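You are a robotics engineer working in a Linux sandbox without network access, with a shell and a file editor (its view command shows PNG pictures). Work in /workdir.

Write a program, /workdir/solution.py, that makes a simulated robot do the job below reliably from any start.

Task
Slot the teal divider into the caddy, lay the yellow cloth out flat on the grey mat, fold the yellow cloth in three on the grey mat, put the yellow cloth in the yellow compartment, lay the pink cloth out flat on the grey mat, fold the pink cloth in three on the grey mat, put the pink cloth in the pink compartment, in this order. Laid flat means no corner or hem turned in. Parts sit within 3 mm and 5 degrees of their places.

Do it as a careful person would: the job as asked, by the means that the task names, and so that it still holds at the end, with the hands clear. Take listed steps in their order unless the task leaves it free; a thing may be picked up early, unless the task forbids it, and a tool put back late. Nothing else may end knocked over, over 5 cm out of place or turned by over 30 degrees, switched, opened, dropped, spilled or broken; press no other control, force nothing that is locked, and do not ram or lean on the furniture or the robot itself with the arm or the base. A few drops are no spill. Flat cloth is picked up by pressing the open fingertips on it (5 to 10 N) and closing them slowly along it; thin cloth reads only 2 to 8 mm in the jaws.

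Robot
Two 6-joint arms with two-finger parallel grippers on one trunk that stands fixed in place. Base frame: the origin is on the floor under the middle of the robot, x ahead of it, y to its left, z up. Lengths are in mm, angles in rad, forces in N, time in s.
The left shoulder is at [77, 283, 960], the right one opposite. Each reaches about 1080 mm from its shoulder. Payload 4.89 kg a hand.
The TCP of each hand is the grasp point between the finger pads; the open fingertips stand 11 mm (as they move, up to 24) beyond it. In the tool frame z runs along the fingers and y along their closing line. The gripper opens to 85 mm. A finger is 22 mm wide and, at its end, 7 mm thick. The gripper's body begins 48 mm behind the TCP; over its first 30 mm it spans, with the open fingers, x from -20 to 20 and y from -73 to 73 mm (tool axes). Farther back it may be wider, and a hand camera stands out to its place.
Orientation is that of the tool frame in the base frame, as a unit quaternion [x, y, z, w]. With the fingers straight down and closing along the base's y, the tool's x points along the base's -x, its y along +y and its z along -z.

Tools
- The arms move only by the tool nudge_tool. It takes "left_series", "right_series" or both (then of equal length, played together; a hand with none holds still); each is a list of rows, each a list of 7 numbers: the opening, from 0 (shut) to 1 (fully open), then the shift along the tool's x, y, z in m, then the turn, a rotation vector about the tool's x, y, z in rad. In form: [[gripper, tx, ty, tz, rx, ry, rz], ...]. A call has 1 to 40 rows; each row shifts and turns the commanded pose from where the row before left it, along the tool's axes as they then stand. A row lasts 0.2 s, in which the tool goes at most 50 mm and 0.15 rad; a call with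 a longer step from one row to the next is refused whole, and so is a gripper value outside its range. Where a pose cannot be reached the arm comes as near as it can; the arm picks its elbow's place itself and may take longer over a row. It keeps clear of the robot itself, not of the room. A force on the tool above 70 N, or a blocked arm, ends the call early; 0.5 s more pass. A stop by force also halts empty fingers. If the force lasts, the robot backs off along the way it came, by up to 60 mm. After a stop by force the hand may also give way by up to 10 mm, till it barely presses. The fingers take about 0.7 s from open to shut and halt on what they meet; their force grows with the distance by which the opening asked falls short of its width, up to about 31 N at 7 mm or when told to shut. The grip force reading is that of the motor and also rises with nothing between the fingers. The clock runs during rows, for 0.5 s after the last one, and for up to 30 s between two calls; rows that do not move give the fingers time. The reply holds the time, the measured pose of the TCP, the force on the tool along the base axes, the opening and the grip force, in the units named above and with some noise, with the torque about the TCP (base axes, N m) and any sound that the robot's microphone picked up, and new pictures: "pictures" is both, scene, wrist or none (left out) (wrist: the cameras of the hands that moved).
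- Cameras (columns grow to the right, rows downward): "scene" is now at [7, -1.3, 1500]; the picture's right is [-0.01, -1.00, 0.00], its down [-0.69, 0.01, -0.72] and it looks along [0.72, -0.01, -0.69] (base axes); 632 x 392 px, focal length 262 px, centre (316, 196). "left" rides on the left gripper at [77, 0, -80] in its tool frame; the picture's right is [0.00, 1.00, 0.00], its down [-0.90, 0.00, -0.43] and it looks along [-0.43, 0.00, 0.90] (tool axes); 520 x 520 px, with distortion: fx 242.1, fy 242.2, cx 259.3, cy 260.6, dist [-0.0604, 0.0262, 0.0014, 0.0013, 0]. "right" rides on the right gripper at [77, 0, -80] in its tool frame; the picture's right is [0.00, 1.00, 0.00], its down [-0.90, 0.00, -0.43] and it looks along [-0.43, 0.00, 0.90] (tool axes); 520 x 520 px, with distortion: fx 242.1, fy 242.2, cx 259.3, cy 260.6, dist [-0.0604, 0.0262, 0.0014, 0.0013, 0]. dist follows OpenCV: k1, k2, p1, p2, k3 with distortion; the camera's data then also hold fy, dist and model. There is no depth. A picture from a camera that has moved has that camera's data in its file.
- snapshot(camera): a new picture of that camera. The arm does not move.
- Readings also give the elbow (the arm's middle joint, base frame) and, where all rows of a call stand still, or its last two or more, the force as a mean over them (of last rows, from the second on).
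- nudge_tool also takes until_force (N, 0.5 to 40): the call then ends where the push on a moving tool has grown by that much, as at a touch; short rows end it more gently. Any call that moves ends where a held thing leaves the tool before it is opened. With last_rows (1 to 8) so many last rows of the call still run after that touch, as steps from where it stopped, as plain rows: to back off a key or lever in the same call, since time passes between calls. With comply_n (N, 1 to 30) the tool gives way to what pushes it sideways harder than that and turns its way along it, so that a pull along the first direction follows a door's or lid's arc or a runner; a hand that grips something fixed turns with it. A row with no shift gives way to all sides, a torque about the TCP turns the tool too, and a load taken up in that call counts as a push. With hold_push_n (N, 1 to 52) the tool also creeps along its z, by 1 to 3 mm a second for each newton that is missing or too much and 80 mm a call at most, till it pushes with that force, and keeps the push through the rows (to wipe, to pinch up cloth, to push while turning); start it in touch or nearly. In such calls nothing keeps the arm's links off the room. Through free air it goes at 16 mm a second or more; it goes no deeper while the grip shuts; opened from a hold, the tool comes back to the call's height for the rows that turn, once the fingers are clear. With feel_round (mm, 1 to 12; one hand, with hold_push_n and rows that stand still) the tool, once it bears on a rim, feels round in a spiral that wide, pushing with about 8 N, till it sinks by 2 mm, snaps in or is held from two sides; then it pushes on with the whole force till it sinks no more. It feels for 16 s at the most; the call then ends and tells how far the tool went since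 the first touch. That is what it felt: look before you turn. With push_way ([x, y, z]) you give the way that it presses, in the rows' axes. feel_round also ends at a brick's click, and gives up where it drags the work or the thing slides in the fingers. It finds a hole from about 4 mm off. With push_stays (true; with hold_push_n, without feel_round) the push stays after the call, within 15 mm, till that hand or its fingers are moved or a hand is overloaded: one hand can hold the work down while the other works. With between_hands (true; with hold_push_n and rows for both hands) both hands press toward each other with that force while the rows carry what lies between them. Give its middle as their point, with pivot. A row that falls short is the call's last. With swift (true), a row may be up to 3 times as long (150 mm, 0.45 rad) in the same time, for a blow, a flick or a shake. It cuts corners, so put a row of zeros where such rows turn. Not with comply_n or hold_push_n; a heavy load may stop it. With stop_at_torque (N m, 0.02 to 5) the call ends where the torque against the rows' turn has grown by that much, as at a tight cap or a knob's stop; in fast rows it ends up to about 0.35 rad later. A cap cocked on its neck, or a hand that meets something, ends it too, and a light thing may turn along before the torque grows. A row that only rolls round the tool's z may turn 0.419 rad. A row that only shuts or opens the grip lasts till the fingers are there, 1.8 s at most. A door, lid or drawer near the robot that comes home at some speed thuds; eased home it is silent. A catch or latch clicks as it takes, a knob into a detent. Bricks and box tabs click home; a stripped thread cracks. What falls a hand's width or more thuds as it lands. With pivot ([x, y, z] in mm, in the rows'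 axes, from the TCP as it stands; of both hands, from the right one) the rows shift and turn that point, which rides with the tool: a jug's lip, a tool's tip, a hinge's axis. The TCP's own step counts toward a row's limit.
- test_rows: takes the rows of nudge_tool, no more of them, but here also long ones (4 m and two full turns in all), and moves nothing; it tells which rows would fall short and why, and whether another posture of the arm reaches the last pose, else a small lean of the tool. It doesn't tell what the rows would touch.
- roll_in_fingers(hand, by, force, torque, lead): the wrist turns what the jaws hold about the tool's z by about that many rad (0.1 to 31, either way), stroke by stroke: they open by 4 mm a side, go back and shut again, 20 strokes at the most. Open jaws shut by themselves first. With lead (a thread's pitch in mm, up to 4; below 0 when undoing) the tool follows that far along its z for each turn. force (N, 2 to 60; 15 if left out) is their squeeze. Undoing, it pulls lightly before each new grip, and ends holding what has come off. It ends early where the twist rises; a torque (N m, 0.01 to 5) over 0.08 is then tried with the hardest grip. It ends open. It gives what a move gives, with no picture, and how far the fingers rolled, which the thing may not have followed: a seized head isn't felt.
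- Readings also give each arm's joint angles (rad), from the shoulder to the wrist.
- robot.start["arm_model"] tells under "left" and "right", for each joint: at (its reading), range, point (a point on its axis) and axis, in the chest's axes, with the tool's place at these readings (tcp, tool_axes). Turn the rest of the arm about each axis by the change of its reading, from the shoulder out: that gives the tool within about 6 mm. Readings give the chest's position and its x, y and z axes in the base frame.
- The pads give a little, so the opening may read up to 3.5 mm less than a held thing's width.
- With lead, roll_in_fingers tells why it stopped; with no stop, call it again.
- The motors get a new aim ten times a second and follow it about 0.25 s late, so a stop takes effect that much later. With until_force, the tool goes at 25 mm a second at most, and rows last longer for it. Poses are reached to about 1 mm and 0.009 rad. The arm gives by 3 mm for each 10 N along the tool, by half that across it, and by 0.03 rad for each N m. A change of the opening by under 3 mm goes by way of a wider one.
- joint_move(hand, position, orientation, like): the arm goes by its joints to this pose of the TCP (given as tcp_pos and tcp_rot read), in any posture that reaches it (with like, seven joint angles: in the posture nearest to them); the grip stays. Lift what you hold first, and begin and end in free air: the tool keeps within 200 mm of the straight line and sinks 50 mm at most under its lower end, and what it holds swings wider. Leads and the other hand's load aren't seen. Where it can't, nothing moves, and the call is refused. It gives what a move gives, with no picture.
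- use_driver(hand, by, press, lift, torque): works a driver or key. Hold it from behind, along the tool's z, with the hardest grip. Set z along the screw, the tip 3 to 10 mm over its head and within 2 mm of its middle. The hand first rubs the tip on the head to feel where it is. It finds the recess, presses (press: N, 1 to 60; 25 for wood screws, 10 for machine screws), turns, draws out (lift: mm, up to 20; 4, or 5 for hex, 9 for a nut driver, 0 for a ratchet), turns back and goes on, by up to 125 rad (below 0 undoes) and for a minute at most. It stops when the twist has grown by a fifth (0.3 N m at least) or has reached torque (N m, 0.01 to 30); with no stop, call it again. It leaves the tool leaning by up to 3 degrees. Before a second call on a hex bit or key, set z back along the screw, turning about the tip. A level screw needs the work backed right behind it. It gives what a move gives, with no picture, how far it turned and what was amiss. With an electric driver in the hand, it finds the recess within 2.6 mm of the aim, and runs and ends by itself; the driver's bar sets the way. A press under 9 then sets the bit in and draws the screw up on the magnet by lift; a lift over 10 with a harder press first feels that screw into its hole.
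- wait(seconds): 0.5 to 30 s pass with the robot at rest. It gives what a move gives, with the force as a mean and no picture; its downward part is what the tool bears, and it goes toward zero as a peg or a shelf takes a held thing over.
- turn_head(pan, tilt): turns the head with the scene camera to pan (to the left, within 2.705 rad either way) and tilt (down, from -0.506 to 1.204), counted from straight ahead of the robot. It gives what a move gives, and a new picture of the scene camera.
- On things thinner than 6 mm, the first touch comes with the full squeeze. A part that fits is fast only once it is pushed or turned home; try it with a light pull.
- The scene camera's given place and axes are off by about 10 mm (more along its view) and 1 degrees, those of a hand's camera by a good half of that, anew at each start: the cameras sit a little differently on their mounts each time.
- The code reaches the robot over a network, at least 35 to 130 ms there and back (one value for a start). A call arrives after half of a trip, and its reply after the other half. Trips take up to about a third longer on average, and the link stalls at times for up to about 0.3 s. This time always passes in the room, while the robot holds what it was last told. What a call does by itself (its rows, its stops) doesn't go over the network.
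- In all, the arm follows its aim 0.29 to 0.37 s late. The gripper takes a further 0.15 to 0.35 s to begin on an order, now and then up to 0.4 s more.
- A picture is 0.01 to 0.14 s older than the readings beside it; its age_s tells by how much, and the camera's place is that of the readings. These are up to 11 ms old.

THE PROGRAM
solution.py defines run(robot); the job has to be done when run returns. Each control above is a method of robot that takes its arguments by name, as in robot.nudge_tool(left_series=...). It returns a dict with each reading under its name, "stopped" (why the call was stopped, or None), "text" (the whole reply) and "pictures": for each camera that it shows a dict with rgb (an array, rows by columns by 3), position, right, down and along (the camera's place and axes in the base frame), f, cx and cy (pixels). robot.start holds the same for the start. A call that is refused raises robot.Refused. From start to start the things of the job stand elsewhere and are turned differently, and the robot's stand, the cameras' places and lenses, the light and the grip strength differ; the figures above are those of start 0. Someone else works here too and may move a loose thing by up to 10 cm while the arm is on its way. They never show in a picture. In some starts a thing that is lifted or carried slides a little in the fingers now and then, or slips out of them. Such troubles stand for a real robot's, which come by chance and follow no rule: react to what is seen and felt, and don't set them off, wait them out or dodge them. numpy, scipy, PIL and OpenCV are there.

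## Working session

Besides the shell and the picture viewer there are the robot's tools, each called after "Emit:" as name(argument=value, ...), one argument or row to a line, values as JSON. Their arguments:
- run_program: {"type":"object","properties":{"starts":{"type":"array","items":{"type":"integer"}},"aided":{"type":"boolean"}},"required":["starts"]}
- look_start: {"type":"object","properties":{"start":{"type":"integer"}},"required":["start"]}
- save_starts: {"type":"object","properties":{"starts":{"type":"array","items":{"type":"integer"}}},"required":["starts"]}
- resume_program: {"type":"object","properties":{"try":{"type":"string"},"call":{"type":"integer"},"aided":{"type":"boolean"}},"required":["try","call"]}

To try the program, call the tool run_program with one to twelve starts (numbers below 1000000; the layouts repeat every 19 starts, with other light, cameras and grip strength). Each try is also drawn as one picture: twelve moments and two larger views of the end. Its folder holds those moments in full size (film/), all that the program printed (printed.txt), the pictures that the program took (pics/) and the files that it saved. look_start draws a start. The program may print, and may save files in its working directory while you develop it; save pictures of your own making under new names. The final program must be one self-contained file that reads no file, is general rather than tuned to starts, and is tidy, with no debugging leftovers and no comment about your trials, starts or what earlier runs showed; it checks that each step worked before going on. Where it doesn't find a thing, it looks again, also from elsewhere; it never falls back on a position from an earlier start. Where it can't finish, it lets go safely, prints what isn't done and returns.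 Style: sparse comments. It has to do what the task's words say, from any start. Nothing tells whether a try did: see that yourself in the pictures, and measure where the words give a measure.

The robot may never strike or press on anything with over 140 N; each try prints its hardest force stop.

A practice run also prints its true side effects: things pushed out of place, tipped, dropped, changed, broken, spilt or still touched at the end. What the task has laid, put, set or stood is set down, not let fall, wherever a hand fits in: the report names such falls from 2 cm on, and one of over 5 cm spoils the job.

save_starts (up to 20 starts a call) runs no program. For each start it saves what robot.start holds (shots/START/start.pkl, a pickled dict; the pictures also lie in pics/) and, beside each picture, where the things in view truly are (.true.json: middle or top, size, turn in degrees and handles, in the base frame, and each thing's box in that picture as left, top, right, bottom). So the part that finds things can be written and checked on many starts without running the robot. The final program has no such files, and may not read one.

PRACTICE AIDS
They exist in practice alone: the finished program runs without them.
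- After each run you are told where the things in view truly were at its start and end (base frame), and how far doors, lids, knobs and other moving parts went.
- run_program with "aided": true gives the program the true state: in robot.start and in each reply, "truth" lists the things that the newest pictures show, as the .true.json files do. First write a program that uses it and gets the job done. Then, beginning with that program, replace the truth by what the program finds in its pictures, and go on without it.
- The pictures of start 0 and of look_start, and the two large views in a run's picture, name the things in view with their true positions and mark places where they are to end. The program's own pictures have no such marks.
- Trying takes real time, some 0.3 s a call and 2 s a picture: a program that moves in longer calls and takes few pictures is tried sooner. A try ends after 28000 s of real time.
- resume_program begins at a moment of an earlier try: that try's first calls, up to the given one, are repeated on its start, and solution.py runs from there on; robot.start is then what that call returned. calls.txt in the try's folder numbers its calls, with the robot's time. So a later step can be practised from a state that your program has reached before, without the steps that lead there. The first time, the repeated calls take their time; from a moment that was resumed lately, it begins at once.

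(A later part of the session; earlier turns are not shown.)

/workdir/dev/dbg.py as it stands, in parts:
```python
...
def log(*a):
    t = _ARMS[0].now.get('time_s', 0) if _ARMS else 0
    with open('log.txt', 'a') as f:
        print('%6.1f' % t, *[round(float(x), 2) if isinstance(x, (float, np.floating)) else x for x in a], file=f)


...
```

```bash
cd /workdir && cat dev/dbg.py dev/e18.py dev/mock.py dev/sum.py dev/kinds.py dev/tops.py dev/off.py; ls runs | tail -30
```

```text
np.set_printoptions(precision=2, suppress=True, linewidth=220)
_LOG = []
_ARMS = []


def log(*a):
    t = _ARMS[0].now.get('time_s', 0) if _ARMS else 0
    with open('log.txt', 'a') as f:
        print('%6.1f' % t, *[round(float(x), 2) if isinstance(x, (float, np.floating)) else x for x in a], file=f)


def truth(arms, name):
    t = [t for t in arms.robot.snapshot(camera='scene').get('truth', []) if name + ' cloth' == t['name']]
    if t:
        c = np.array(t[0].get('corners', np.zeros((4, 3))))
        log('truth', t[0]['centre'], c.astype(int).tolist(), 'top', t[0].get('top_z'), 'sides', np.linalg.norm(c - np.roll(c, 1, 0), axis=1).round())


def oblique(arms, mat, yaw=90):
    arms.rise(HANDS, mat.z + 110)
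    arms.travel(left=Pose(mat.point(0, 330, 260)), right=camera_on(mat.point(0, 0, 0), yaw, 330, 58))
    arms.look('right')

_LAYOUTS = [(760,-25,792,311),(660,-75,685,230),(760,-125,798,194),(710,25,797,307),(610,-75,644,258),(660,25,696,342),(660,-25,748,296),(710,-25,827,280),(610,-75,726,243),(710,-25,750,277),(660,25,762,319),(660,25,703,317),(710,75,774,375),(660,-25,734,298),(710,-75,722,210),(660,75,688,382),(610,-75,704,250),(760,25,791,314),(660,-75,779,207)]


def layout(robot):
    t = {t['name']: t.get('top') or t.get('centre') for t in robot.start['truth']}
    return int(np.argmin(np.linalg.norm(np.array(_LAYOUTS) - (t['grey mat'][:2] + t['wash tub'][:2]), axis=1)))


def thing(reply, name):
    return [t for t in reply['truth'] if t['name'] == name][0]


_N = [0]


def picture(plan, tag):
    _N[0] += 1
    cv2.imwrite('top%02d_%s.png' % (_N[0], tag), np.clip(plan.rgb * 215, 0, 255).astype(np.uint8).transpose(1, 0, 2)[::-1, ::-1, ::-1])


def show(cloth, sheet):
    picture(sheet.plan, cloth.name)
    k = [(e, s) for e in (-1, 1) for s in (-1, 1)]
    log('SHEET', _N[0], cloth.mat.local(sheet.frame.centre).round(), round(sheet.frame.yaw), 'size', sheet.size.round(), 'side', round(np.sqrt(sheet.area)),
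        'ang', [round(sheet.corner_angle(*c)) for c in CORNERS], 'sides', sheet.sides().round(),
        'top', [(t.get('top_z', 0) - 743, [round(np.linalg.norm(np.array(t['corners'])[:, :2] - sheet.corner(*c)[:2], axis=1).min()) for c in CORNERS])
                for t in getattr(cloth.arms, 'truth', []) if t['name'] == cloth.name + ' cloth' and len(t.get('corners', [])) == 4])


def _look(self, camera):
    reply = self.robot.snapshot(camera=camera)
    self.truth = reply.get('truth') or []
    return View(reply['pictures'][camera], self.mount[camera], self.white[camera])


Arms.look = _look


def in_caddy(cloth):
    arms, goal = cloth.arms, cloth.compartment()
    arms.rise(HANDS, goal.z + 110)
    arms.travel(left=arms.parking('left'))
    arms.travel(right=camera_on(goal.centre, 0, 330, 5))
    picture(Plan(arms.look('right'), goal.centre, 260, goal.z + 5), 'caddy')
    log('CADDY', [(Frame(goal.centre, goal.yaw - 90).local(t['corners']).round().astype(int).tolist(), t['top_z'] - 743) for t in arms.truth if t['name'] == cloth.name + ' cloth'])


def curtain(view, a, b):
    _N[0] += 1
    u, z = np.meshgrid(np.arange(-260, 260.), np.arange(-260, 260.))
    rgb = view.sample((a + b) / 2 + u[..., None] * unit(b - a) - (z[..., None] + 80) * UP)
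    cv2.imwrite('top%02d_curtain.png' % _N[0], np.clip(rgb * 215, 0, 255).astype(np.uint8)[..., ::-1])


def state(div):
    arms = div.arms
    aim, tool = arms.aim['right'], arms.measured('right')
    t = {t['name']: t for t in arms.robot.snapshot(camera='left').get('truth') or []}
    out = []
    for k, v in t.items():
        if 'divider' in k or 'caddy' in k:
            out.append((k[:12], div.table.caddy.local(v.get('centre') or v.get('top')).round(1).tolist(), round((v.get('centre') or v.get('top'))[2], 1), v.get('yaw')))
    log('    lag', aim.pos - tool.pos, (aim.rot * tool.rot.inv()).as_rotvec() * 150, out)

def run(robot):
    arms = Arms(robot); _ARMS.append(arms)
    k = layout(robot)
    Cloth.V = {0: dict(sweep=10), 12: dict(smooth=30), 7: dict(sweep=7), 2: dict(sweep=10), 4: dict(smooth=30, sweep=10), 6: dict(sweep=13, last=28), 14: dict(sweep=10),
               5: dict(sweep=10, last=28), 17: dict(sweep=7, last=28), 13: dict(smooth=22, last=28), 16: dict(smooth=36, last=42), 1: dict(sweep=7)}.get(k, {})
    log('VARIANT', k, Cloth.V)
    table = Table(arms)
    Divider(table).slot_in()
    for name in ('yellow', 'pink'):
        cloth = Cloth(table, name)
        try:
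            cloth.put_away()
        except Failed as e:
            log('FAILED', e)
            return
        in_caddy(cloth)
        cloth.view_caddy()
# dry run of the cloth moves on an ideal robot: catches exceptions, reports reach and arm clearance
import sys,os,pickle
os.chdir('/tmp'); sys.path.insert(0,'/workdir/dev')
src=open('/workdir/solution.py').read(); exec(src)
import cam
caps=open('/workdir/dev/caps.py').read(); exec(caps[caps.index('def links'):caps.index("if __name__")])
def log(*a): pass
def show(*a): pass
def in_caddy(*a): pass
Cloth.V=dict(sweep=10)
def curtain(*a): pass
class Mock:
    class Refused(Exception): pass
    def __init__(s):
        s.start=pickle.load(open('/workdir/shots/0/start.pkl','rb')); s.now=dict(s.start); s.rec=[]
    def nudge_tool(s,**kw):
        rows={h:kw[h+'_series'] for h in HANDS if h+'_series' in kw}
        for i in range(len(next(iter(rows.values())))):
            for h,r in rows.items():
                g,*t=r[i]; R=Rot.from_quat(s.now[h+'_tcp_rot'])
                assert np.linalg.norm(t[:3])<0.0501 and np.linalg.norm(t[3:])<0.1501,(t,)
                s.now[h+'_tcp_pos']=(np.array(s.now[h+'_tcp_pos'])+R.apply(t[:3])*1000).tolist(); s.now[h+'_tcp_rot']=(R*Rot.from_rotvec(t[3:])).as_quat().tolist()
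                s.now[h+'_grip_width']=max(g*85,2)
            s.rec.append({h:Pose.of(s.now[h+'_tcp_pos'],Rot.from_quat(s.now[h+'_tcp_rot']),0,s.now[h+'_grip_width']) for h in HANDS})
        return dict(s.now,stopped=None,time_s=0)
    def snapshot(s,camera): return s.start
    def turn_head(s,**k): return s.start
def rect(c,size,z=743):
    p=Plan.__new__(Plan); p.origin=np.array(c[:2],float)-260; p.res=1.; p.z=z
    m=np.zeros((520,520),bool); m[260-size[1]//2:260+size[1]//2,260-size[0]//2:260+size[0]//2]=1
    return Sheet(p,m)
def report(tag):
    rec=r.rec; r.rec=[]
    if not rec: return ''
    c=min(clear(p['left'],p['right']) for p in rec[::2]); sp=min(arms.spare_reach(h,p[h]) for p in rec for h in HANDS)
    far=max((p[h].pos-242*p[h].rot.apply(UP))[0] for p in rec for h in HANDS)
    return f"{tag}: clr {c[0]}{'' if c[0]>40 else c[1:]} reach {sp:.0f} wx {far-tab.mat.centre[0]:.0f} |"
Cloth.unmoved=lambda *a:True
if __name__=='__main__':
  for k in map(int,sys.argv[1:]):
    r=Mock(); arms=Arms(r); L=_LAYOUTS[k]; tab=Table.__new__(Table); tab.arms=arms
    tab.mat=Frame((*L[:2],741),0); tab.caddy=Frame((L[0]+5,L[1]-325,745),0); tab.yellow_side=1; out=[]
    for name in ('yellow','pink'):
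        c=Cloth(tab,name); arms.park(*HANDS); r.rec=[]; m=tab.mat
        c.lay(rect((L[2]+(-90 if name=='yellow' else 88),L[3]),(190,186),749),1 if name=='yellow' else -1); out.append(report('lay'))
        if name=='pink':
            c.lay(rect(m.centre,(260,260)),1);c.lay(rect(m.centre,(260,260)),-1); c.draw_edge(rect(m.centre,(260,260)),1); c.draw_edge(rect(m.centre,(260,260)),-1); out.append(report('relay'))
            c.fold(rect(m.point(-18,0),(260,260))); out.append(report('fold'))
        c.hanging_length=lambda:60; c.compartment_below=lambda g:True
        c.store(rect(m.point(68,0),(94,264))); out.append(report('store'))
    c.compartment_below=lambda g:False; c.store(rect(m.point(68,0),(94,264))); out.append(report('back'))
    arms.holding['left']=0.8; c.put_back(); out.append(report('one'))
    Cloth.hanging_length(c); Cloth.compartment_below(c,c.compartment()); c.is_folded(rect(m.point(68,0),(94,264))); c.best_end(rect(m.centre,(260,260))); c.is_flat(rect(m.centre,(260,260)),112)
    print(k,*out)
import sys,glob,re
for d in sorted(glob.glob(f'runs/{sys.argv[1]}_start*'),key=lambda s:int(s.split('start')[1])):
    if sys.argv[2:] and d.split('start')[1] not in sys.argv[2:]: continue
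    out=[]
    try: lines=open(d+'/log.txt').readlines()
    except OSError: continue
    for l in lines:
        w=re.sub(r"np.float64|np.int64|array|[][(),']",' ',l).split()
        if len(w)<2: continue
        k=w[1]
        if k=='VARIANT': out.append(' '.join(w[2:]))
        elif k=='SHEET': out.append(f"#{w[2]}:{w[w.index('side')+1]}"+(f"/{max(map(int,w[w.index('ang')+1:w.index('ang')+5]))}" if int(w[w.index('side')+1])>245 else ''))
        elif k=='span': out.append(f'LAY{float(w[2]):.0f}')
        elif k=='pinched' and min(float(x) for x in w[3::2])<1.3: out.append('miss')
        elif k=='folded': out.append('FOLD')
        elif k=='hanging': out.append(f'hang{w[2]}')
        elif k=='seated': out.append(f'seated@{w[0]}')
        elif k in('LOST','FAILED','CADDY','STORED','NOTE'): out.append(' '.join(w[1:])+('\n    ' if k=='CADDY' else ''))
    print(d.split('start')[1],*out,'END',w[0])
import sys,glob,cv2,numpy as np
# kinds.py RUN scale percols [starts]: strip, curtain and caddy pictures of each store
run,sc,per=sys.argv[1],float(sys.argv[2]),int(sys.argv[3]); only=sys.argv[4:]
T=[]
for d in sorted(glob.glob(f'runs/{run}_start*'),key=lambda s:int(s.split('start')[1])):
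    if only and d.split('start')[1] not in only: continue
    fs=sorted(glob.glob(d+'/top*.png'))
    for i,f in enumerate(fs):
        if 'curtain' not in f: continue
        a=cv2.imread(fs[i-1])[190:330,105:415]; b=cv2.imread(f)[140:400,105:415]
        c=np.rot90(cv2.imread(fs[i+1])[100:420,170:350])[:,5:-5] if i+1<len(fs) and 'caddy' in fs[i+1] else np.zeros((180,310,3),np.uint8)
        im=cv2.resize(np.vstack([a,b[:170],c]),None,fx=sc,fy=sc,interpolation=cv2.INTER_AREA if sc<1 else cv2.INTER_CUBIC)
        cv2.putText(im,d.split('start')[1]+':'+fs[i-1].split('top')[1][:2],(2,12),0,0.5,(0,0,255),1); T.append(np.pad(im,((0,4),(0,4),(0,0))))
T+=[T[0]*0]*(-len(T)%per)
cv2.imwrite('v/a.png',np.vstack([np.hstack(T[i:i+per]) for i in range(0,len(T),per)]))
import sys,glob,cv2,numpy as np
# tops.py RUN scale [first last] [starts...]: one row of top views a start
run,sc=sys.argv[1],float(sys.argv[2]); a,b=int(sys.argv[3]),int(sys.argv[4]); only=sys.argv[5:]
rows=[]
for d in sorted(glob.glob(f'runs/{run}_start*'),key=lambda s:int(s.split('start')[1])):
    if only and d.split('start')[1] not in only: continue
    r=[]
    for f in sorted(glob.glob(d+'/top*.png'))[a-1:b]:
        im=cv2.imread(f); c=im.shape[0]//2; im=cv2.resize(im[c-185:c+185,c-185:c+185],None,fx=sc,fy=sc,interpolation=cv2.INTER_AREA if sc<1 else cv2.INTER_CUBIC)
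        cv2.putText(im,d.split('start')[1]+':'+f.split('top')[1][:2],(2,12),0,0.45,(0,0,255),1); r.append(im)
    rows.append(r)
h=max(i.shape[0] for r in rows for i in r); n=max(map(len,rows)); per=max(1,int(1700/(h*n)))
W=np.zeros((h*((len(rows)+per-1)//per),h*n*min(per,len(rows)),3),np.uint8)
for k,r in enumerate(rows):
    for j,i in enumerate(r): W[k//per*h:k//per*h+i.shape[0],((k%per)*n+j)*h:((k%per)*n+j)*h+i.shape[1]]=i
cv2.imwrite('v/a.png',W)
import sys,re,glob,json
sys.path.insert(0,'/workdir/dev')
import cam, numpy as np
np.set_printoptions(precision=2, suppress=True, linewidth=220)
exec(open('/workdir/dev/p1_vision.py').read())
exec(open('/workdir/dev/p2_motion.py').read())
def log(*a): print(*[round(float(x),2) if isinstance(x,(float,np.floating)) else x for x in a])
def calib(run):
    out={}
    for l in open(run+'/log.txt'):
        if ' calib ' in l:
            n=[float(x) for x in re.findall(r'-?\d+\.?\d*',l)][1:]
            h='left' if 'left' in l else 'right'
            mat=Frame(n[6:9],n[9])
            if ' W ' in l: w=np.array(n[10:13])
            else:
                f=[f for f in sorted(glob.glob(run+f'/pics/*_{h}.png'))][1]
                w=table_white(Plan(View(cam.load(f)),mat.centre,220,mat.z,3.0).rgb)
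            out[h]=(np.r_[np.radians(n[:3]),n[3:6]],w,mat)
    return out
def views(run,h,after=0,c=None):
    c=c or calib(run)
    for f in sorted(glob.glob(run+f'/pics/*_{h}.png')):
        if int(f.split('/')[-1][:3])>after: yield f,View(cam.load(f),c[h][0],c[h][1])
021_start45
021_start50
021_start51
021_start52
021_start54
021_start55
022_start12
022_start40
022_start44
022_start55
022_start60
022_start65
022_start66
022_start67
022_start68
022_start72
022_start75
022_start77
023_start57
023_start58
023_start59
023_start61
023_start62
023_start63
023_start64
023_start69
023_start70
023_start71
023_start73
023_start74
```

```bash
cd /workdir && for s in 70 71 58; do echo "=== $s"; cat runs/023_start$s/log.txt | cut -c1-220 | grep -v "touch\|fit_caddy\|seen \|calib" | sed -n '12,200p'; done
```

```text
=== 70
 112.6 SHEET 1 [ -7. 304.] 13 size [193. 188.] side 172 ang [141, 85, 90, 90] sides [162. 173. 158. 185.] top [(46.0, [7, 2, 2, 1])]
 112.6   take left [707.17 387.05 748.13] 8 -76.26 [0. 0. 0.]
 112.6   take right [751.17 207.05 748.13] 10 103.74 [-0.95  3.89  0.  ]
 118.0   unmoved 0.16
 127.0   pinched [('left', 2.0), ('right', 2.0)]
 134.9    stopped: stopped in row 8 (right hand): the force on the tool changed by as much as was asked; the commanded pose now lies on the row's line, as far along as the tool got
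 134.9   span 182.38
 152.4 SHEET 2 [ 42. -22.] -2 size [260. 261.] side 248 ang [102, 94, 102, 116] sides [240. 257. 248. 238.] top [(18.0, [3, 2, 2, 3])]
 169.4 SHEET 3 [-21.  -3.] 0 size [264. 268.] side 256 ang [95, 94, 102, 119] sides [251. 260. 251. 254.] top [(10.0, [3, 3, 1, 2])]
 186.2 SHEET 4 [24. -2.] 0 size [266. 268.] side 256 ang [94, 94, 94, 111] sides [255. 258. 255. 255.] top [(5.0, [2, 2, 1, 4])]
 202.6 SHEET 5 [-20.  -1.] 0 size [266. 267.] side 256 ang [102, 94, 90, 115] sides [253. 260. 255. 255.] top [(6.0, [3, 3, 2, 3])]
 219.2 SHEET 6 [24. -3.] 0 size [265. 268.] side 256 ang [98, 95, 90, 115] sides [253. 259. 253. 256.] top [(5.0, [3, 2, 2, 3])]
 235.6 SHEET 7 [-20.  -2.] 0 size [266. 268.] side 256 ang [98, 94, 85, 118] sides [254. 260. 254. 256.] top [(6.0, [3, 4, 1, 3])]
 240.4   unmoved 0.06
 249.9    stopped: stopped in row 1 (left hand): the held thing left the tool; the commanded pose is now the measured one
 249.9   pinched [('left', 0.0), ('right', 2.2)]
 258.6   pinched [('left', 1.9)]
 263.3   folded [array([-30.  ,   0.12,   0.  ]), array([-34.  ,   0.14,   0.  ])]
 274.2   caddy [3.44 2.31] [4.31 2.72]
 277.6 SHEET 8 [62. -4.] -1 size [ 97. 275.] side 154 ang [105, 99, 111, 128] sides [ 73. 268.  81. 266.] top [(18.0, [2, 7, 3, 12])]
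 284.2   unmoved 0.02
 293.7   pinched [('left', 2.9), ('right', 2.9)]
 297.4   hanging 112 48.97
 302.5   carried True [2.9, 2.9] [ -0.06 -25.     0.  ]
 302.5   below [[np.float64(1.0), np.float64(1.0)], [np.float64(0.0), np.float64(0.0)]]
 308.9    stopped: stopped in row 13 (right hand): the force on the tool changed by as much as was asked; the commanded pose now lies on the row's line, as far along as the tool got
 308.9   lowered True False [ -0.06 -25.     0.  ] [[-19.0, 110.0, 12], [-17.0, -114.0, 11]]
 317.3   upright [0. 0. 0.]
 330.7 CADDY [([[137, 34], [-115, 43], [-119, -35], [135, -38]], 33.0)]
 335.2   caddy [ 0.02 -9.98] [  0.69 -10.9 ]
 344.9 SHEET 11 [158. 340.] 11 size [188. 193.] side 174 ang [98, 94, 103, 107] sides [177. 166. 184. 149.] top [(41.0, [3, 7, 6, 8])]
 344.9   take left [712.5  379.01 748.13] 0 -79.23 [0. 0. 0.]
 344.9   take right [743.5  216.01 748.13] 10 85.77 [ 1.48 19.95  0.  ]
 351.1   unmoved 0.09
 354.4    stopped: stopped in row 5 (right hand): the force on the tool changed by as much as was asked; the commanded pose now lies on the row's line, as far along as the tool got
 360.6   pinched [('left', 2.2), ('right', 1.6)]
 368.6    stopped: stopped in row 11 (left hand): the force on the tool changed by as much as was asked; the commanded pose now lies on the row's line, as far along as the tool got
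 368.6   span 195.56
 384.8 SHEET 12 [-29.   4.] 7 size [248. 268.] side 243 ang [103, 99, 87, 94] sides [228. 241. 245. 260.] top [(22.0, [3, 4, 1, 1])]
 402.7 SHEET 13 [ 2. -9.] 5 size [263. 269.] side 255 ang [102, 90, 86, 94] sides [253. 249. 252. 260.] top [(7.0, [3, 3, 1, 1])]
 418.6 SHEET 14 [-18.  -3.] 0 size [263. 270.] side 256 ang [98, 90, 90, 98] sides [253. 256. 256. 260.] top [(5.0, [3, 3, 2, 3])]
 423.4   unmoved 0.06
 432.8    stopped: stopped in row 1 (left hand): the held thing left the tool; the commanded pose is now the measured one
 432.8   pinched [('left', 0.1), ('right', 1.7)]
 441.5   pinched [('left', 2.4)]
 446.2   folded [array([-30.  ,   0.24,   0.  ]), array([-34.  ,   0.27,   0.  ])]
 456.3   caddy [-0.79  1.05] [-0.27  0.48]
 459.7 SHEET 15 [65. -2.] -1 size [ 96. 273.] side 150 ang [140, 117, 98, 98] sides [ 70. 269.  70. 260.] top [(21.0, [16, 4, 1, 3])]
 465.6   unmoved 0.02
 475.9   pinched [('left', 3.8), ('right', 2.1)]
 479.6   hanging 80 45.53
 485.4   carried False [3.8, 2.1] [ -0.57 -24.99   0.  ]
 508.0 SHEET 17 [-104.    1.] 4 size [ 92. 271.] side 148 ang [130, 85, 98, 104] sides [ 81. 268.  67. 260.] top [(17.0, [3, 5, 1, 2])]
 513.4   unmoved 0.01
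 523.5   pinched [('left', 2.6), ('right', 10.2)]
 527.2   hanging 208 43.92
 544.0 SHEET 19 [-101.    6.] 40 size [217. 248.] side 188 ang [94, 90, 90, 103] sides [217. 258.  65. 213.] top [(29.0, [4, 4, 1, 3])]
 544.0   take left [583.69 118.93 741.13] 0 -50.71 [0. 0. 0.]
 544.0   take right [718.69 -46.07 741.13] 0 129.29 [0. 0. 0.]
 549.8   unmoved 0.03
 559.1   pinched [('left', 2.7), ('right', 3.4)]
 566.0   span 256.0
 586.1 SHEET 20 [105.  14.] -38 size [252. 258.] side 195 ang [109, 94, 103, 158] sides [233. 254.  58. 285.] top [(28.0, [2, 1, 7, 15])]
 586.1   take left [752.82 158.83 741.13] 0 -127.95 [0. 0. 0.]
 586.1   take right [596.82 -41.17 741.13] 0 52.05 [0. 0. 0.]
 590.0   unmoved 0.05
 600.0   pinched [('left', 2.2), ('right', 1.2)]
 609.3   pinched [('right', 1.9)]
 615.8    stopped: stopped in row 4 (right hand): the force on the tool changed by as much as was asked; the commanded pose now lies on the row's line, as far along as the tool got
 615.8   span 225.51
 634.2 SHEET 21 [-20.  -2.] 0 size [255. 267.] side 250 ang [119, 98, 98, 107] sides [243. 253. 252. 246.] top [(17.0, [3, 1, 2, 2])]
 650.8 SHEET 22 [20. -3.] 0 size [262. 267.] side 256 ang [106, 98, 90, 108] sides [250. 255. 252. 259.] top [(6.0, [4, 2, 2, 4])]
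 667.0 SHEET 23 [-18.  -3.] 0 size [262. 267.] side 256 ang [107, 98, 90, 107] sides [252. 260. 254. 256.] top [(4.0, [4, 2, 2, 3])]
 671.8   unmoved 0.07
 680.9   pinched [('left', 1.7), ('right', 2.1)]
 685.6   folded [array([-30.,   0.,   0.]), array([-34.,   0.,   0.])]
 695.6   caddy [-0.56  0.64] [-0.03 -0.05]
 699.0 SHEET 24 [61. -4.] 1 size [ 99. 271.] side 154 ang [106, 109, 90, 118] sides [ 80. 260.  90. 263.] top [(19.0, [2, 1, 1, 1])]
 703.9   unmoved 0.01
 714.0   pinched [('left', 3.1), ('right', 2.3)]
 717.7   hanging 92 50.77
 723.5   carried True [2.6, 2.3] [ -0.55 -24.99   0.  ]
 723.5   below [[np.float64(1.0), np.float64(1.0)], [np.float64(0.0), np.float64(0.0)]]
 730.1    stopped: stopped in row 14 (left hand): the force on the tool changed by as much as was asked; the commanded pose now lies on the row's line, as far along as the tool got
 730.1   lowered True False [ -0.55 -24.99   0.  ] [[-21.0, 112.0, 10], [-23.0, -110.0, 9]]
 738.2   upright [ 10.01 -17.31   0.  ]
 750.2 CADDY [([[127, 26], [-138, 30], [-129, -38], [118, -45]], 24.0)]
 754.7   caddy [-0.58  0.1 ] [ 0.5  -0.63]
=== 71
 110.6 SHEET 1 [-68. 287.] 0 size [192. 187.] side 171 ang [133, 82, 94, 90] sides [161. 173. 156. 185.] top [(46.0, [7, 3, 4, 1])]
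 110.6   take left [714.13 303.53 747.45] 8 -88.45 [0. 0. 0.]
 110.6   take right [719.13 118.53 747.45] 8 91.55 [0. 0. 0.]
 115.7   unmoved 0.15
 124.9   pinched [('left', 1.7), ('right', 1.9)]
 132.1    stopped: stopped in row 8 (left hand): the force on the tool changed by as much as was asked; the commanded pose now lies on the row's line, as far along as the tool got
 132.1   span 176.64
 147.9 SHEET 2 [ 29. -13.] 0 size [264. 263.] side 251 ang [94, 102, 86, 132] sides [238. 258. 252. 232.] top [(16.0, [4, 4, 2, 4])]
 164.9 SHEET 3 [-23.  -3.] 0 size [264. 266.] side 254 ang [102, 98, 90, 115] sides [253. 259. 254. 243.] top [(19.0, [4, 5, 3, 8])]
 181.9 SHEET 4 [ 6. 10.] -6 size [262. 274.] side 255 ang [102, 94, 86, 107] sides [244. 259. 256. 259.] top [(8.0, [3, 3, 2, 2])]
 198.1 SHEET 5 [-20.   1.] 0 size [264. 270.] side 256 ang [102, 98, 85, 119] sides [251. 258. 256. 257.] top [(7.0, [4, 5, 1, 4])]
 214.7 SHEET 6 [23. -5.] 1 size [265. 271.] side 257 ang [102, 98, 87, 102] sides [255. 258. 254. 259.] top [(4.0, [4, 5, 3, 3])]
 231.2 SHEET 7 [-20.  -1.] 0 size [265. 271.] side 256 ang [102, 98, 85, 107] sides [253. 259. 254. 260.] top [(4.0, [2, 3, 1, 2])]
 236.1   unmoved 0.08
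 245.5    stopped: stopped in row 1 (left hand): the held thing left the tool; the commanded pose is now the measured one
 245.5   pinched [('left', 0.1), ('right', 0.0)]
 254.4   pinched [('left', 2.0), ('right', 2.1)]
 258.8   folded [array([-14.  ,   0.11,   0.  ]), array([-26.  ,   0.21,   0.  ])]
 268.9   caddy [-0.18 -1.61] [ 0.78 -1.38]
 272.4 SHEET 8 [63. -4.] 0 size [ 95. 271.] side 152 ang [115, 119, 90, 111] sides [ 80. 258.  87. 268.] top [(14.0, [7, 1, 3, 4])]
 278.2   unmoved 0.02
 288.5   pinched [('left', 2.2), ('right', 3.4)]
 292.2   hanging 96 48.52
 297.1   carried True [2.2, 3.4] [  0.48 -25.     0.  ]
 297.1   below [[np.float64(1.0), np.float64(1.0)], [np.float64(0.0), np.float64(0.0)]]
 303.3    stopped: stopped in row 12 (left hand): the force on the tool changed by as much as was asked; the commanded pose now lies on the row's line, as far along as the tool got
 303.3   lowered True False [  0.48 -25.     0.  ] [[-11.0, 109.0, 13], [-12.0, -110.0, 10]]
 310.2   upright [ 4.63 -6.52  0.  ]
 321.5 CADDY [([[125, -44], [129, 30], [-130, 44], [-123, -44]], 24.0)]
 347.4 CADDY [([[136, 1], [-130, 44], [-120, -50], [128, -60]], 29.0)]
 351.5   caddy [-2.19 -1.04] None
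 358.6 SHEET 12 [101. 282.] -1 size [188. 191.] side 174 ang [99, 98, 104, 106] sides [176. 168. 184. 148.] top [(41.0, [4, 6, 6, 8])]
 358.6   take left [719.38 294.78 747.45] 0 -91.7 [0. 0. 0.]
 358.6   take right [714.38 126.78 747.45] 0 88.3 [0. 0. 0.]
 363.7   unmoved 0.09
 372.9   pinched [('left', 1.4), ('right', 1.6)]
 381.2    stopped: stopped in row 13 (left hand): the force on the tool changed by as much as was asked; the commanded pose now lies on the row's line, as far along as the tool got
 381.2   span 215.99
 397.1 SHEET 13 [-24.   9.] 4 size [255. 268.] side 252 ang [116, 94, 90, 94] sides [249. 254. 250. 258.] top [(6.0, [4, 3, 2, 3])]
 414.1 SHEET 14 [29. -3.] 0 size [261. 270.] side 255 ang [115, 94, 90, 98] sides [253. 251. 256. 260.] top [(4.0, [4, 3, 2, 4])]
 430.8 SHEET 15 [-18.  -3.] 0 size [263. 267.] side 256 ang [115, 94, 86, 98] sides [252. 256. 256. 257.] top [(5.0, [6, 4, 2, 4])]
 447.4 SHEET 16 [23. -3.] 0 size [264. 270.] side 257 ang [111, 97, 90, 94] sides [254. 255. 256. 260.] top [(4.0, [5, 3, 2, 4])]
 463.9 SHEET 17 [-19.  -1.] 0 size [263. 269.] side 256 ang [110, 94, 90, 94] sides [255. 255. 256. 259.] top [(4.0, [3, 5, 3, 3])]
 468.8   unmoved 0.08
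 478.3    stopped: stopped in row 1 (left hand): the held thing left the tool; the commanded pose is now the measured one
 478.3   pinched [('left', 0.0), ('right', 0.1)]
 487.2   pinched [('left', 2.3), ('right', 1.5)]
 491.8   folded [array([-16.,   0.,   0.]), array([-26.,   0.,   0.])]
 501.9   caddy [1.12 0.65] [ 2.01 -0.23]
 505.3 SHEET 18 [63. -5.] 1 size [ 96. 271.] side 153 ang [110, 98, 99, 102] sides [ 85. 260.  84. 267.] top [(16.0, [6, 3, 2, 2])]
 511.1   unmoved 0.02
 520.6   pinched [('left', 2.7), ('right', 8.5)]
 524.3   hanging 208 49.87
 539.4 SHEET 20 [-97.   8.] 36 size [229. 248.] side 188 ang [125, 103, 86, 96] sides [221. 246.  93. 213.] top [(27.0, [3, 1, 2, 1])]
 539.4   take left [647.75  80.44 740.45] 38 -54.96 [0. 0. 0.]
 539.4   take right [769.75 -93.56 740.45] 0 125.04 [0. 0. 0.]
 545.1   unmoved 0.04
 554.2   pinched [('left', 2.3), ('right', 2.0)]
 560.3    stopped: stopped in row 6 (left hand): the force on the tool changed by as much as was asked; the commanded pose now lies on the row's line, as far along as the tool got
 560.3   span 160.91
 577.2 SHEET 21 [11.  4.] 9 size [266. 254.] side 246 ang [106, 99, 82, 103] sides [249. 236. 257. 242.] top [(16.0, [4, 4, 3, 2])]
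 594.4 SHEET 22 [-12.   2.] 0 size [261. 266.] side 251 ang [107, 119, 82, 98] sides [253. 245. 248. 249.] top [(10.0, [4, 2, 3, 3])]
 610.7 SHEET 23 [24. -3.] 0 size [265. 270.] side 256 ang [107, 98, 85, 102] sides [253. 254. 258. 256.] top [(8.0, [3, 2, 1, 3])]
 627.1 SHEET 24 [-15.  -5.] -3 size [264. 270.] side 256 ang [102, 94, 86, 102] sides [252. 258. 257. 255.] top [(7.0, [4, 4, 1, 2])]
 631.8   unmoved 0.08
 641.2    stopped: stopped in row 1 (right hand): the held thing left the tool; the commanded pose is now the measured one
 641.2   pinched [('left', 0.0), ('right', 0.0)]
 650.1   pinched [('left', 1.9), ('right', 2.3)]
 654.6   folded [array([-11.98,   0.68,   0.  ]), array([-27.95,   1.59,   0.  ])]
 664.4   caddy [-0.88  0.82] [-0.13  1.01]
 667.1 SHEET 25 [ 66. -11.] -2 size [ 97. 270.] side 154 ang [120, 90, 95, 111] sides [ 85. 262.  84. 263.] top [(20.0, [6, 5, 3, 2])]
 672.2   unmoved 0.03
 681.7   pinched [('left', 2.6), ('right', 3.2)]
 685.5   hanging 80 51.06
 691.2   carried True [2.6, 3.2] [  2.54 -28.36   0.  ]
 691.2   below [[np.float64(1.0), np.float64(1.0)], [np.float64(0.0), np.float64(0.0)]]
 697.5   lowered True True [  9.7  -40.39   0.  ] [[-15.0, 109.0, 28], [-17.0, -109.0, 10]]
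 704.1   upright [ 20.73 -34.21   0.  ]
 717.4 CADDY [([[116, -49], [126, 36], [-135, 33], [-126, -47]], 27.0)]
 744.3 CADDY [([[123, 12], [-135, 34], [-128, -51], [123, -59]], 37.0)]
 748.5   caddy [-0.74 -0.29] [ 0.45 -0.38]
=== 58
 113.7 SHEET 1 [-56. 315.] -6 size [190. 187.] side 171 ang [138, 89, 90, 90] sides [159. 173. 156. 184.] top [(46.0, [8, 4, 1, 1])]
 113.7   take left [689.21 322.13 749.64] 8 -95.31 [0. 0. 0.]
 113.7   take right [672.21 139.13 749.64] 8 84.69 [0. 0. 0.]
 118.8   unmoved 0.13
 128.0   pinched [('left', 2.0), ('right', 1.8)]
 135.6    stopped: stopped in row 10 (right hand): the force on the tool changed by as much as was asked; the commanded pose now lies on the row's line, as far along as the tool got
 135.6   span 186.49
 154.4 SHEET 2 [ 23. -14.] 0 size [261. 268.] side 251 ang [98, 95, 94, 129] sides [248. 256. 249. 240.] top [(12.0, [1, 2, 4, 2])]
 172.1 SHEET 3 [-18.  -2.] 0 size [264. 266.] side 254 ang [98, 90, 90, 120] sides [253. 259. 254. 246.] top [(9.0, [2, 2, 5, 3])]
 189.6 SHEET 4 [15. -2.] -1 size [265. 268.] side 256 ang [94, 90, 85, 106] sides [255. 257. 255. 256.] top [(4.0, [1, 3, 4, 3])]
 207.0 SHEET 5 [-19.  -2.] 0 size [265. 268.] side 256 ang [95, 95, 90, 113] sides [256. 258. 254. 255.] top [(4.0, [1, 3, 5, 3])]
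 225.2 SHEET 6 [22. -4.] 0 size [265. 268.] side 256 ang [102, 94, 86, 112] sides [254. 257. 253. 256.] top [(4.0, [2, 3, 5, 3])]
 242.4 SHEET 7 [-20.  -3.] -1 size [264. 267.] side 255 ang [102, 94, 82, 115] sides [255. 257. 253. 252.] top [(7.0, [2, 3, 5, 4])]
 248.4   unmoved 0.07
 257.7    stopped: stopped in row 1 (left hand): the held thing left the tool; the commanded pose is now the measured one
 257.7   pinched [('left', 0.0), ('right', 1.5)]
 267.1   pinched [('left', 1.7)]
 272.6   folded [array([-24.  ,   0.29,   0.  ]), array([-36.  ,   0.44,   0.  ])]
 283.4   caddy [ 2.09 -1.  ] [ 3.07 -0.45]
 286.8 SHEET 8 [61. -4.] -2 size [ 97. 271.] side 154 ang [110, 99, 102, 120] sides [ 75. 261.  85. 266.] top [(17.0, [1, 4, 5, 15])]
 293.4   unmoved 0.02
 303.0   pinched [('left', 9.3), ('right', 2.6)]
 306.7   hanging 192 50.33
 321.0 SHEET 10 [-49.  -6.] -1 size [209. 259.] side 184 ang [107, 95, 88, 110] sides [ 97. 253. 223. 194.] top [(34.0, [3, 3, 4, 2])]
 321.0   take left [509.98  46.87 742.64] 0 -90.0 [0. 0. 0.]
 321.0   take right [ 509.98 -206.13  742.64] 0 90.0 [0. 0. 0.]
 325.9   unmoved 0.04
 334.9   pinched [('left', 2.0), ('right', 1.9)]
 340.6    stopped: stopped in row 4 (left hand): the force on the tool changed by as much as was asked; the commanded pose now lies on the row's line, as far along as the tool got
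 340.6   span 229.73
```

```bash
cd /workdir && python3 dev/kinds.py 023 0.8 6 && python3 dev/sum.py 023 | cut -c1-600
```

```text
57 0 { sweep : 10} seated@108.4 #1:172 miss LAY172 #2:238 LAY230 END 191.8
58 1 { sweep : 7} seated@105.0 #1:171 LAY186 #2:251/129 #3:254/120 #4:256/106 #5:256/113 #6:256/112 #7:255/115 miss FOLD #8:154 hang192 #10:184 LAY230 END 340.6
59 2 { sweep : 10} seated@107.2 #1:172 miss LAY174 #2:243 LAY231 END 187.7
61 4 { smooth : 30 sweep : 10} END 0.0
62 5 { sweep : 10 last : 28} END 0.0
63 6 { sweep : 13 last : 28} seated@109.2 #1:172 LAY186 #2:245 LAY230 END 181.1
64 7 { sweep : 7} seated@105.0 #1:171 LAY174 #2:251/144 #3:255/111 FOLD #4:149 hang112 CADDY 128 -28 122 41 -141 28 -125 -51 25.0
     CADDY 120 -60 112 49 -145 15 -128 -55 27.0
     #8:173 #9:199 LAY198 #10:240 miss LAY231 END 397.4
69 12 { smooth : 30} seated@101.7 #1:172 LAY182 #2:251/142 miss LAY227 END 181.6
70 13 { smooth : 22 last : 28} seated@103.9 #1:172 LAY182 #2:248/116 #3:256/119 #4:256/111 #5:256/115 #6:256/115 #7:256/118 miss FOLD #8:154 hang112 CADDY 137 34 -115 43 -119 -35 135 -38 33.0
     #11:174 LAY196 #12:243 #13:255/102 #14:256/98 miss FOLD #15:150 hang80 #17:148 hang208 #19:188 LAY256 #20:195 miss LAY226 #21:250/119 #22:256/108 #23:256/107 FOLD #24:154 hang92 CADDY 127 26 -138 30 -129 -38 118 -45 24.0
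     END 754.7
71 14 { sweep : 10} seated@101.8 #1:171 LAY177 #2:251/132 #3:254/115 #4:255/107 #5:256/119 #6:257/102 #7:256/107 miss FOLD #8:152 hang96 CADDY 125 -44 129 30 -130 44 -123 -44 24.0
     CADDY 136 1 -130 44 -120 -50 128 -60 29.0
     #12:174 LAY216 #13:252/116 #14:255/115 #15:256/115 #16:257/111 #17:256/110 miss FOLD #18:153 hang208 #20:188 LAY161 #21:246/106 #22:251/119 #23:256/107 #24:256/102 miss FOLD #25:154 hang80 CADDY 116 -49 126 36 -135 33 -126 -47 27.0
     CADDY 123 12 -135 34 -128 -51 123 -59 37.0
     END 748.5
73 16 { smooth : 36 last : 42} LOST right 0.2 END 69.3
74 17 { sweep : 7 last : 28} seated@104.5 #1:172 LAY163 #2:243 #3:251/110 #4:253/102 #5:255/102 miss FOLD #6:149 hang92 CADDY 129 21 -134 27 -132 -37 123 -58 24.0
     CADDY 121 -67 124 13 -134 19 -126 -65 31.0
     #10:174 #11:201 LAY197 #12:237 LAY234 END 430.1
```

View /workdir/v/a.png

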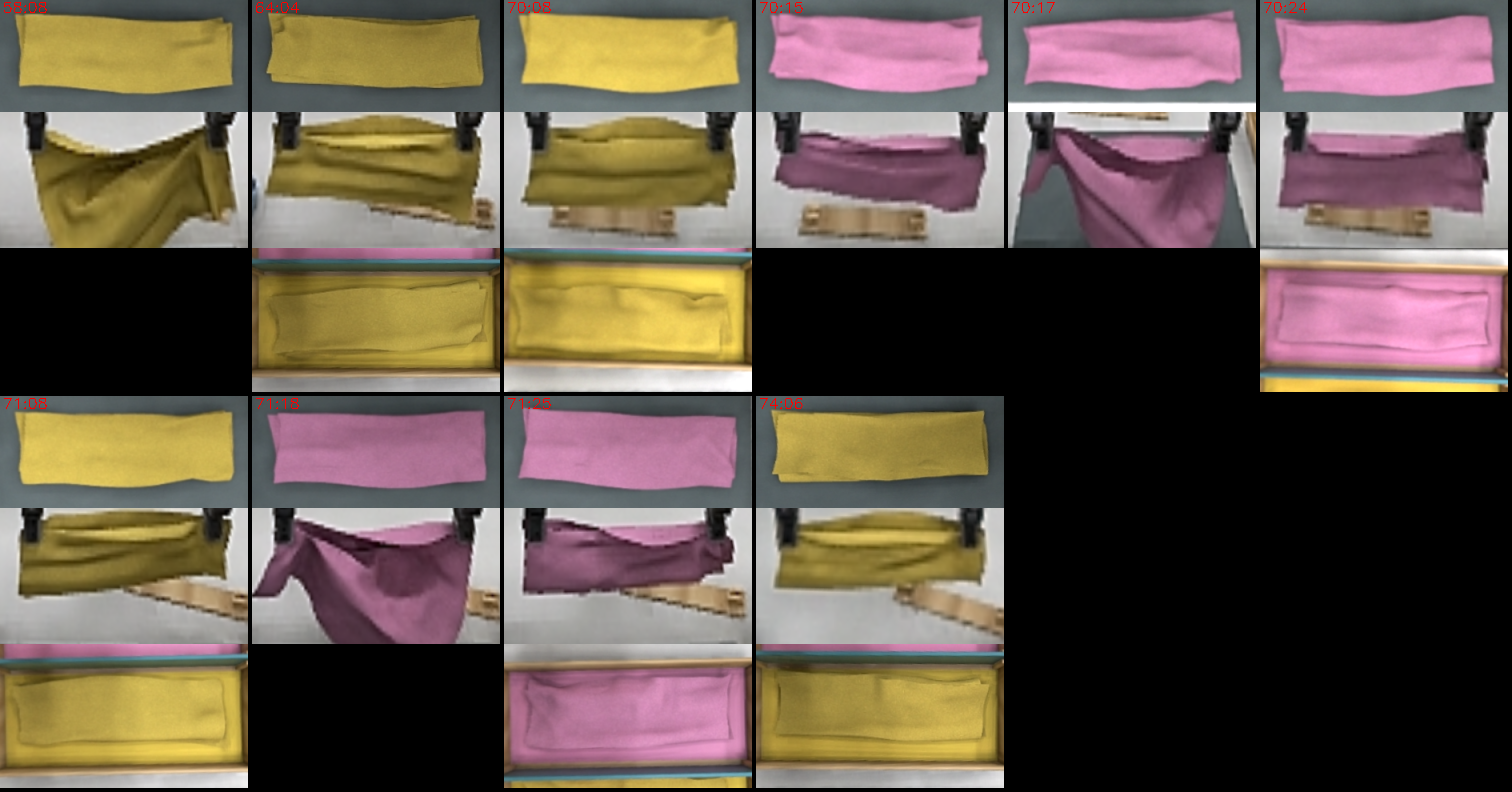

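```bash
cd /workdir && ls runs/023_start58 | head -30; grep -n "" runs/023_start58/calls.txt | awk -F: '{print}' | sed -n '1,3p' | cut -c1-400; grep -n " 29[0-9]\.\| 30[0-9]\." runs/023_start58/calls.txt | cut -c1-330; grep " 29[0-9]\.\| 30[0-9]\." runs/023_start58/log.txt | cut -c1-260
```

```text
calls.txt
film
film.png
log.txt
pics
printed.txt
solution.py
top01_yellow.png
top02_yellow.png
top03_yellow.png
top04_yellow.png
top05_yellow.png
top06_yellow.png
top07_yellow.png
top08_yellow.png
top09_curtain.png
top10_yellow.png
1:1 1.9 s nudge_tool
2:2 3.1 s turn_head
3:3 3.2 s snapshot
154:154 291.4 s nudge_tool
155:155 292.3 s nudge_tool
156:156 293.4 s nudge_tool
157:157 293.5 s snapshot
158:158 296.3 s nudge_tool
159:159 299.0 s nudge_tool
160:160 302.1 s nudge_tool
161:161 303.0 s nudge_tool
162:162 306.7 s nudge_tool
163:163 306.8 s snapshot
  52.6   standing [ 902.05 -159.05  768.14] 78.36 298.25
  75.5 seen [-3.27  0.01 -8.98] [-1.89  0.01 -0.  ] 0.92 297.38
  77.8 seen [-1.85  0.01  0.69] [-1.89  0.01 -0.  ] -9.67 297.32
  86.5 seen [-2.26  0.01 -0.1 ] [-1.89  0.01 -0.  ] -16.54 298.27
  96.6 seen [-1.44  0.01  0.11] [-1.89  0.01 -0.  ] -1.83 297.42
 293.4   unmoved 0.02
 299.0   touch [0.33 0.02] [(array([-1.9,  1.1,  7.5]), [0.03, 0.23, -0.01]), (array([-1.2, -0.7,  8.1]), [0.07, 0.26, 0.0])]
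 303.0   pinched [('left', 9.3), ('right', 2.6)]
 306.7   hanging 192 50.33
```

```bash
cd /workdir && python3 - <<'E'
import glob,re
rows=[]
for f in sorted(glob.glob('runs/0*_start*/log.txt')):
    L=open(f).read().split('\n')
    for i,l in enumerate(L):
        if ' hanging ' in l:
            p=[x for x in L[max(0,i-4):i] if 'pinched' in x]
            if p: rows.append((f.split('/')[1],re.findall(r"\d+\.\d+",p[-1])[1:],l.split('hanging')[1].strip()))
for r in rows: print(*r)
E
```

```text
021_start39 ['3.1', '5.3'] 96 44.33
021_start39 ['2.4', '2.5'] 100 43.26
021_start42 ['2.4', '2.3'] 100 49.75
021_start42 ['2.7', '3.3'] 68 48.44
021_start43 ['2.0', '2.1'] 224 41.72
021_start43 ['3.3', '7.4'] 192 43.11
021_start44 ['2.4', '2.4'] 104 50.32
021_start44 ['2.8', '2.8'] 100 51.65
021_start45 ['2.7', '2.5'] 92 52.27
021_start45 ['2.5', '2.1'] 88 54.95
021_start50 ['2.4', '7.9'] 188 56.46
021_start50 ['2.6', '2.7'] 88 53.93
021_start50 ['2.4', '2.1'] 196 53.01
021_start51 ['2.2', '2.0'] 224 61.6
021_start51 ['1.7', '8.0'] 220 60.85
021_start52 ['2.0', '2.0'] 92 54.06
021_start52 ['3.1', '1.9'] 92 53.72
021_start54 ['5.6', '2.7'] 88 52.68
021_start54 ['2.9', '2.5'] 100 51.84
023_start58 ['9.3', '2.6'] 192 50.33
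023_start64 ['4.9', '2.4'] 112 45.86
023_start70 ['2.9', '2.9'] 112 48.97
023_start70 ['3.8', '2.1'] 80 45.53
023_start70 ['2.6', '10.2'] 208 43.92
023_start70 ['3.1', '2.3'] 92 50.77
023_start71 ['2.2', '3.4'] 96 48.52
023_start71 ['2.7', '8.5'] 208 49.87
023_start71 ['2.6', '3.2'] 80 51.06
023_start74 ['8.2', '10.1'] 92 45.35
```

```bash
cd /workdir && python3 dev/sum.py 021 | cut -c1-420; grep -h "carried" runs/023_start74/log.txt runs/023_start64/log.txt; grep -n "V.get" dev/p4_021.py | cut -c1-200
```

```text
38 0 {} seated@97.1 #1:173 LAY170 #2:235 #3:238 LAY155 #4:238 #5:240 LAY182 #6:242 #7:251/129 #8:249/112 #9:254/110 #10:253/137 #11:256/142 miss LAY230 #12:253/125 #13:252/107 FAILED the yellow cloth could not be laid flat END 394.0
39 1 { taut : 4 lean : 45 recess : 8 gap : 42 tilt : 0} seated@97.5 #1:173 LAY193 #2:252/123 #3:254/107 FOLD #4:150 hang96 CADDY 128 -21 119 45 -138 40 -129 -23 22.0
     #7:175 LAY212 #8:248/94 #9:254/102 #10:255/102 miss FOLD #11:149 hang100 CADDY 123 -15 128 49 -121 62 -127 -6 30.0
     END 408.2
40 2 { gap : 30} END 64.7
42 4 { gap : 42} seated@97.3 #1:172 LAY178 #2:252/106 #3:257/106 miss FOLD #4:156 hang100 CADDY 130 -12 131 59 -134 29 -122 -21 44.0
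     #7:174 LAY205 #8:250/103 #9:256/111 #10:257/111 FOLD #11:155 hang68 CADDY 122 -14 132 62 -137 30 -116 -38 33.0
     END 399.8
43 5 { recess : 14 clear : -4} seated@101.0 #1:173 LAY179 #2:237 LAY218 #3:233 #4:251/107 #5:254/106 FOLD #6:150 hang224 #8:250/102 LAY217 #9:249/106 #10:255/102 #11:256/98 FOLD #12:150 hang192 FAILED the yellow cloth could not be folded and put away END 417.4
44 6 { recess : 8} #1:171 #2:152 LAY180 #3:221 LAY229 #4:253/114 #5:256/102 #6:256/98 FOLD #7:151 hang104 CADDY 130 -12 125 60 -132 30 -121 -22 28.0
     #10:173 LAY178 #11:211 #12:254/106 #13:256/98 FOLD #14:152 hang100 CADDY 126 -22 127 57 -129 43 -117 -28 30.0
     END 491.8
45 7 { tilt : 8} seated@103.3 #1:173 LAY173 #2:250/141 LAY227 #3:244 #4:254/102 #5:255/102 FOLD #6:152 hang92 CADDY 126 -27 127 55 -125 51 -125 -29 26.0
     #9:176 #10:201 LAY199 #11:253/106 #12:256/102 #13:257/102 FOLD #14:155 hang88 CADDY 132 -21 130 59 -133 35 -114 -40 30.0
     END 498.6
50 12 { tilt : 0} seated@119.8 #1:172 LAY171 #2:249/116 #3:254/102 miss FOLD #4:156 hang188 #6:185 LAY229 #7:248/107 #8:253/102 #9:255/102 FOLD #10:154 hang88 CADDY 128 50 -135 40 -121 -23 121 -33 41.0
     #13:174 #14:199 LAY183 #15:248/106 #16:255/102 #17:256/98 FOLD #18:152 hang196 #20:189 LAY222 #21:247/102 #22:255/111 #23:251/115 #24:255/115 #25:251/115 LAY222 #26:250/119 #27:251/111 #28:255/119 #29:253/115 #30:256/115 #31:252/114 LAY224 #32:253/119 FAILED the pink cloth could not be laid flat END 828.0
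51 13 { taut : 3 lean : 20 tilt : 0 gap : 30} seated@100.1 #1:172 LAY186 #2:246/130 #3:251/98 #4:253/98 #5:256/99 FOLD #6:154 hang224 #8:246/104 LAY226 #9:249/110 #10:254/106 miss FOLD #11:154 hang220 FAILED the yellow cloth could not be folded and put away END 381.9
52 14 { recess : -6} seated@104.0 #1:173 LAY184 #2:238 LAY220 #3:247/107 #4:252/115 #5:254/136 #6:255/134 #7:255/115 FOLD #8:153 hang92 CADDY 133 -10 128 58 -134 31 -118 -33 36.0
     #11:175 miss LAY192 #12:243 #13:255/102 #14:257/94 FOLD #15:154 hang92 CADDY 113 61 -82 88 -116 -10 130 -14 72.0
     END 503.6
54 16 { taut : 3 recess : 8 tilt : 8} seated@93.4 #1:172 LAY175 #2:239 #3:243 LAY223 #4:251/115 #5:256/106 FOLD #6:152 hang88 CADDY 134 -18 127 43 -134 19 -115 -42 30.0
     #9:175 LAY218 #10:244 #11:254/115 #12:256/111 miss FOLD #13:151 hang100 CADDY 129 -9 125 56 -137 33 -124 -29 32.0
     END 453.6
55 17 { taut : 3} #1:173 #2:158 LAY192 #3:202 #4:226 LAY226 #5:245 #6:252/102 #7:255/106 #8:255/102 #9:255/102 #10:247/102 LAY229 #11:235 LAY244 #12:223 LAY225 #13:250/106 FAILED the yellow cloth could not be laid flat END 438.3
 269.7   carried True [3.9, 3.7] [  0.11 -25.     0.  ]
 228.1   carried True [4.9, 2.4] [ -0.04 -25.     0.  ]
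222:        self.carry(mat, end, [(-150, hang + 45, 0)], step=4, until_force=self.V.get('taut', 1.5))
242:        for tries in range(self.V.get('tries', 12)):
266:            point = near + (far - near) / 3 - self.V.get('recess', 0) / 1.5 * frame.u - 17 * SIDE[h] * frame.v
272:            goals[h] = frame.point(frame.local(far)[0] - self.GAP / 2 + self.V.get('beyond', 0), frame.local(point)[1] + SIDE[h])
277:                                      -lean * self.V.get('lean', 36) * frame.u, frame.u) for h in HANDS}
302:        gap, clear, tilt = self.V.get('gap', 36), self.V.get('clear', 3), self.V.get('tilt', 4)
362:        last = self.V.get('last', 47) - self.drop
409:        for _ in range(self.V.get('rounds', 4)):
```

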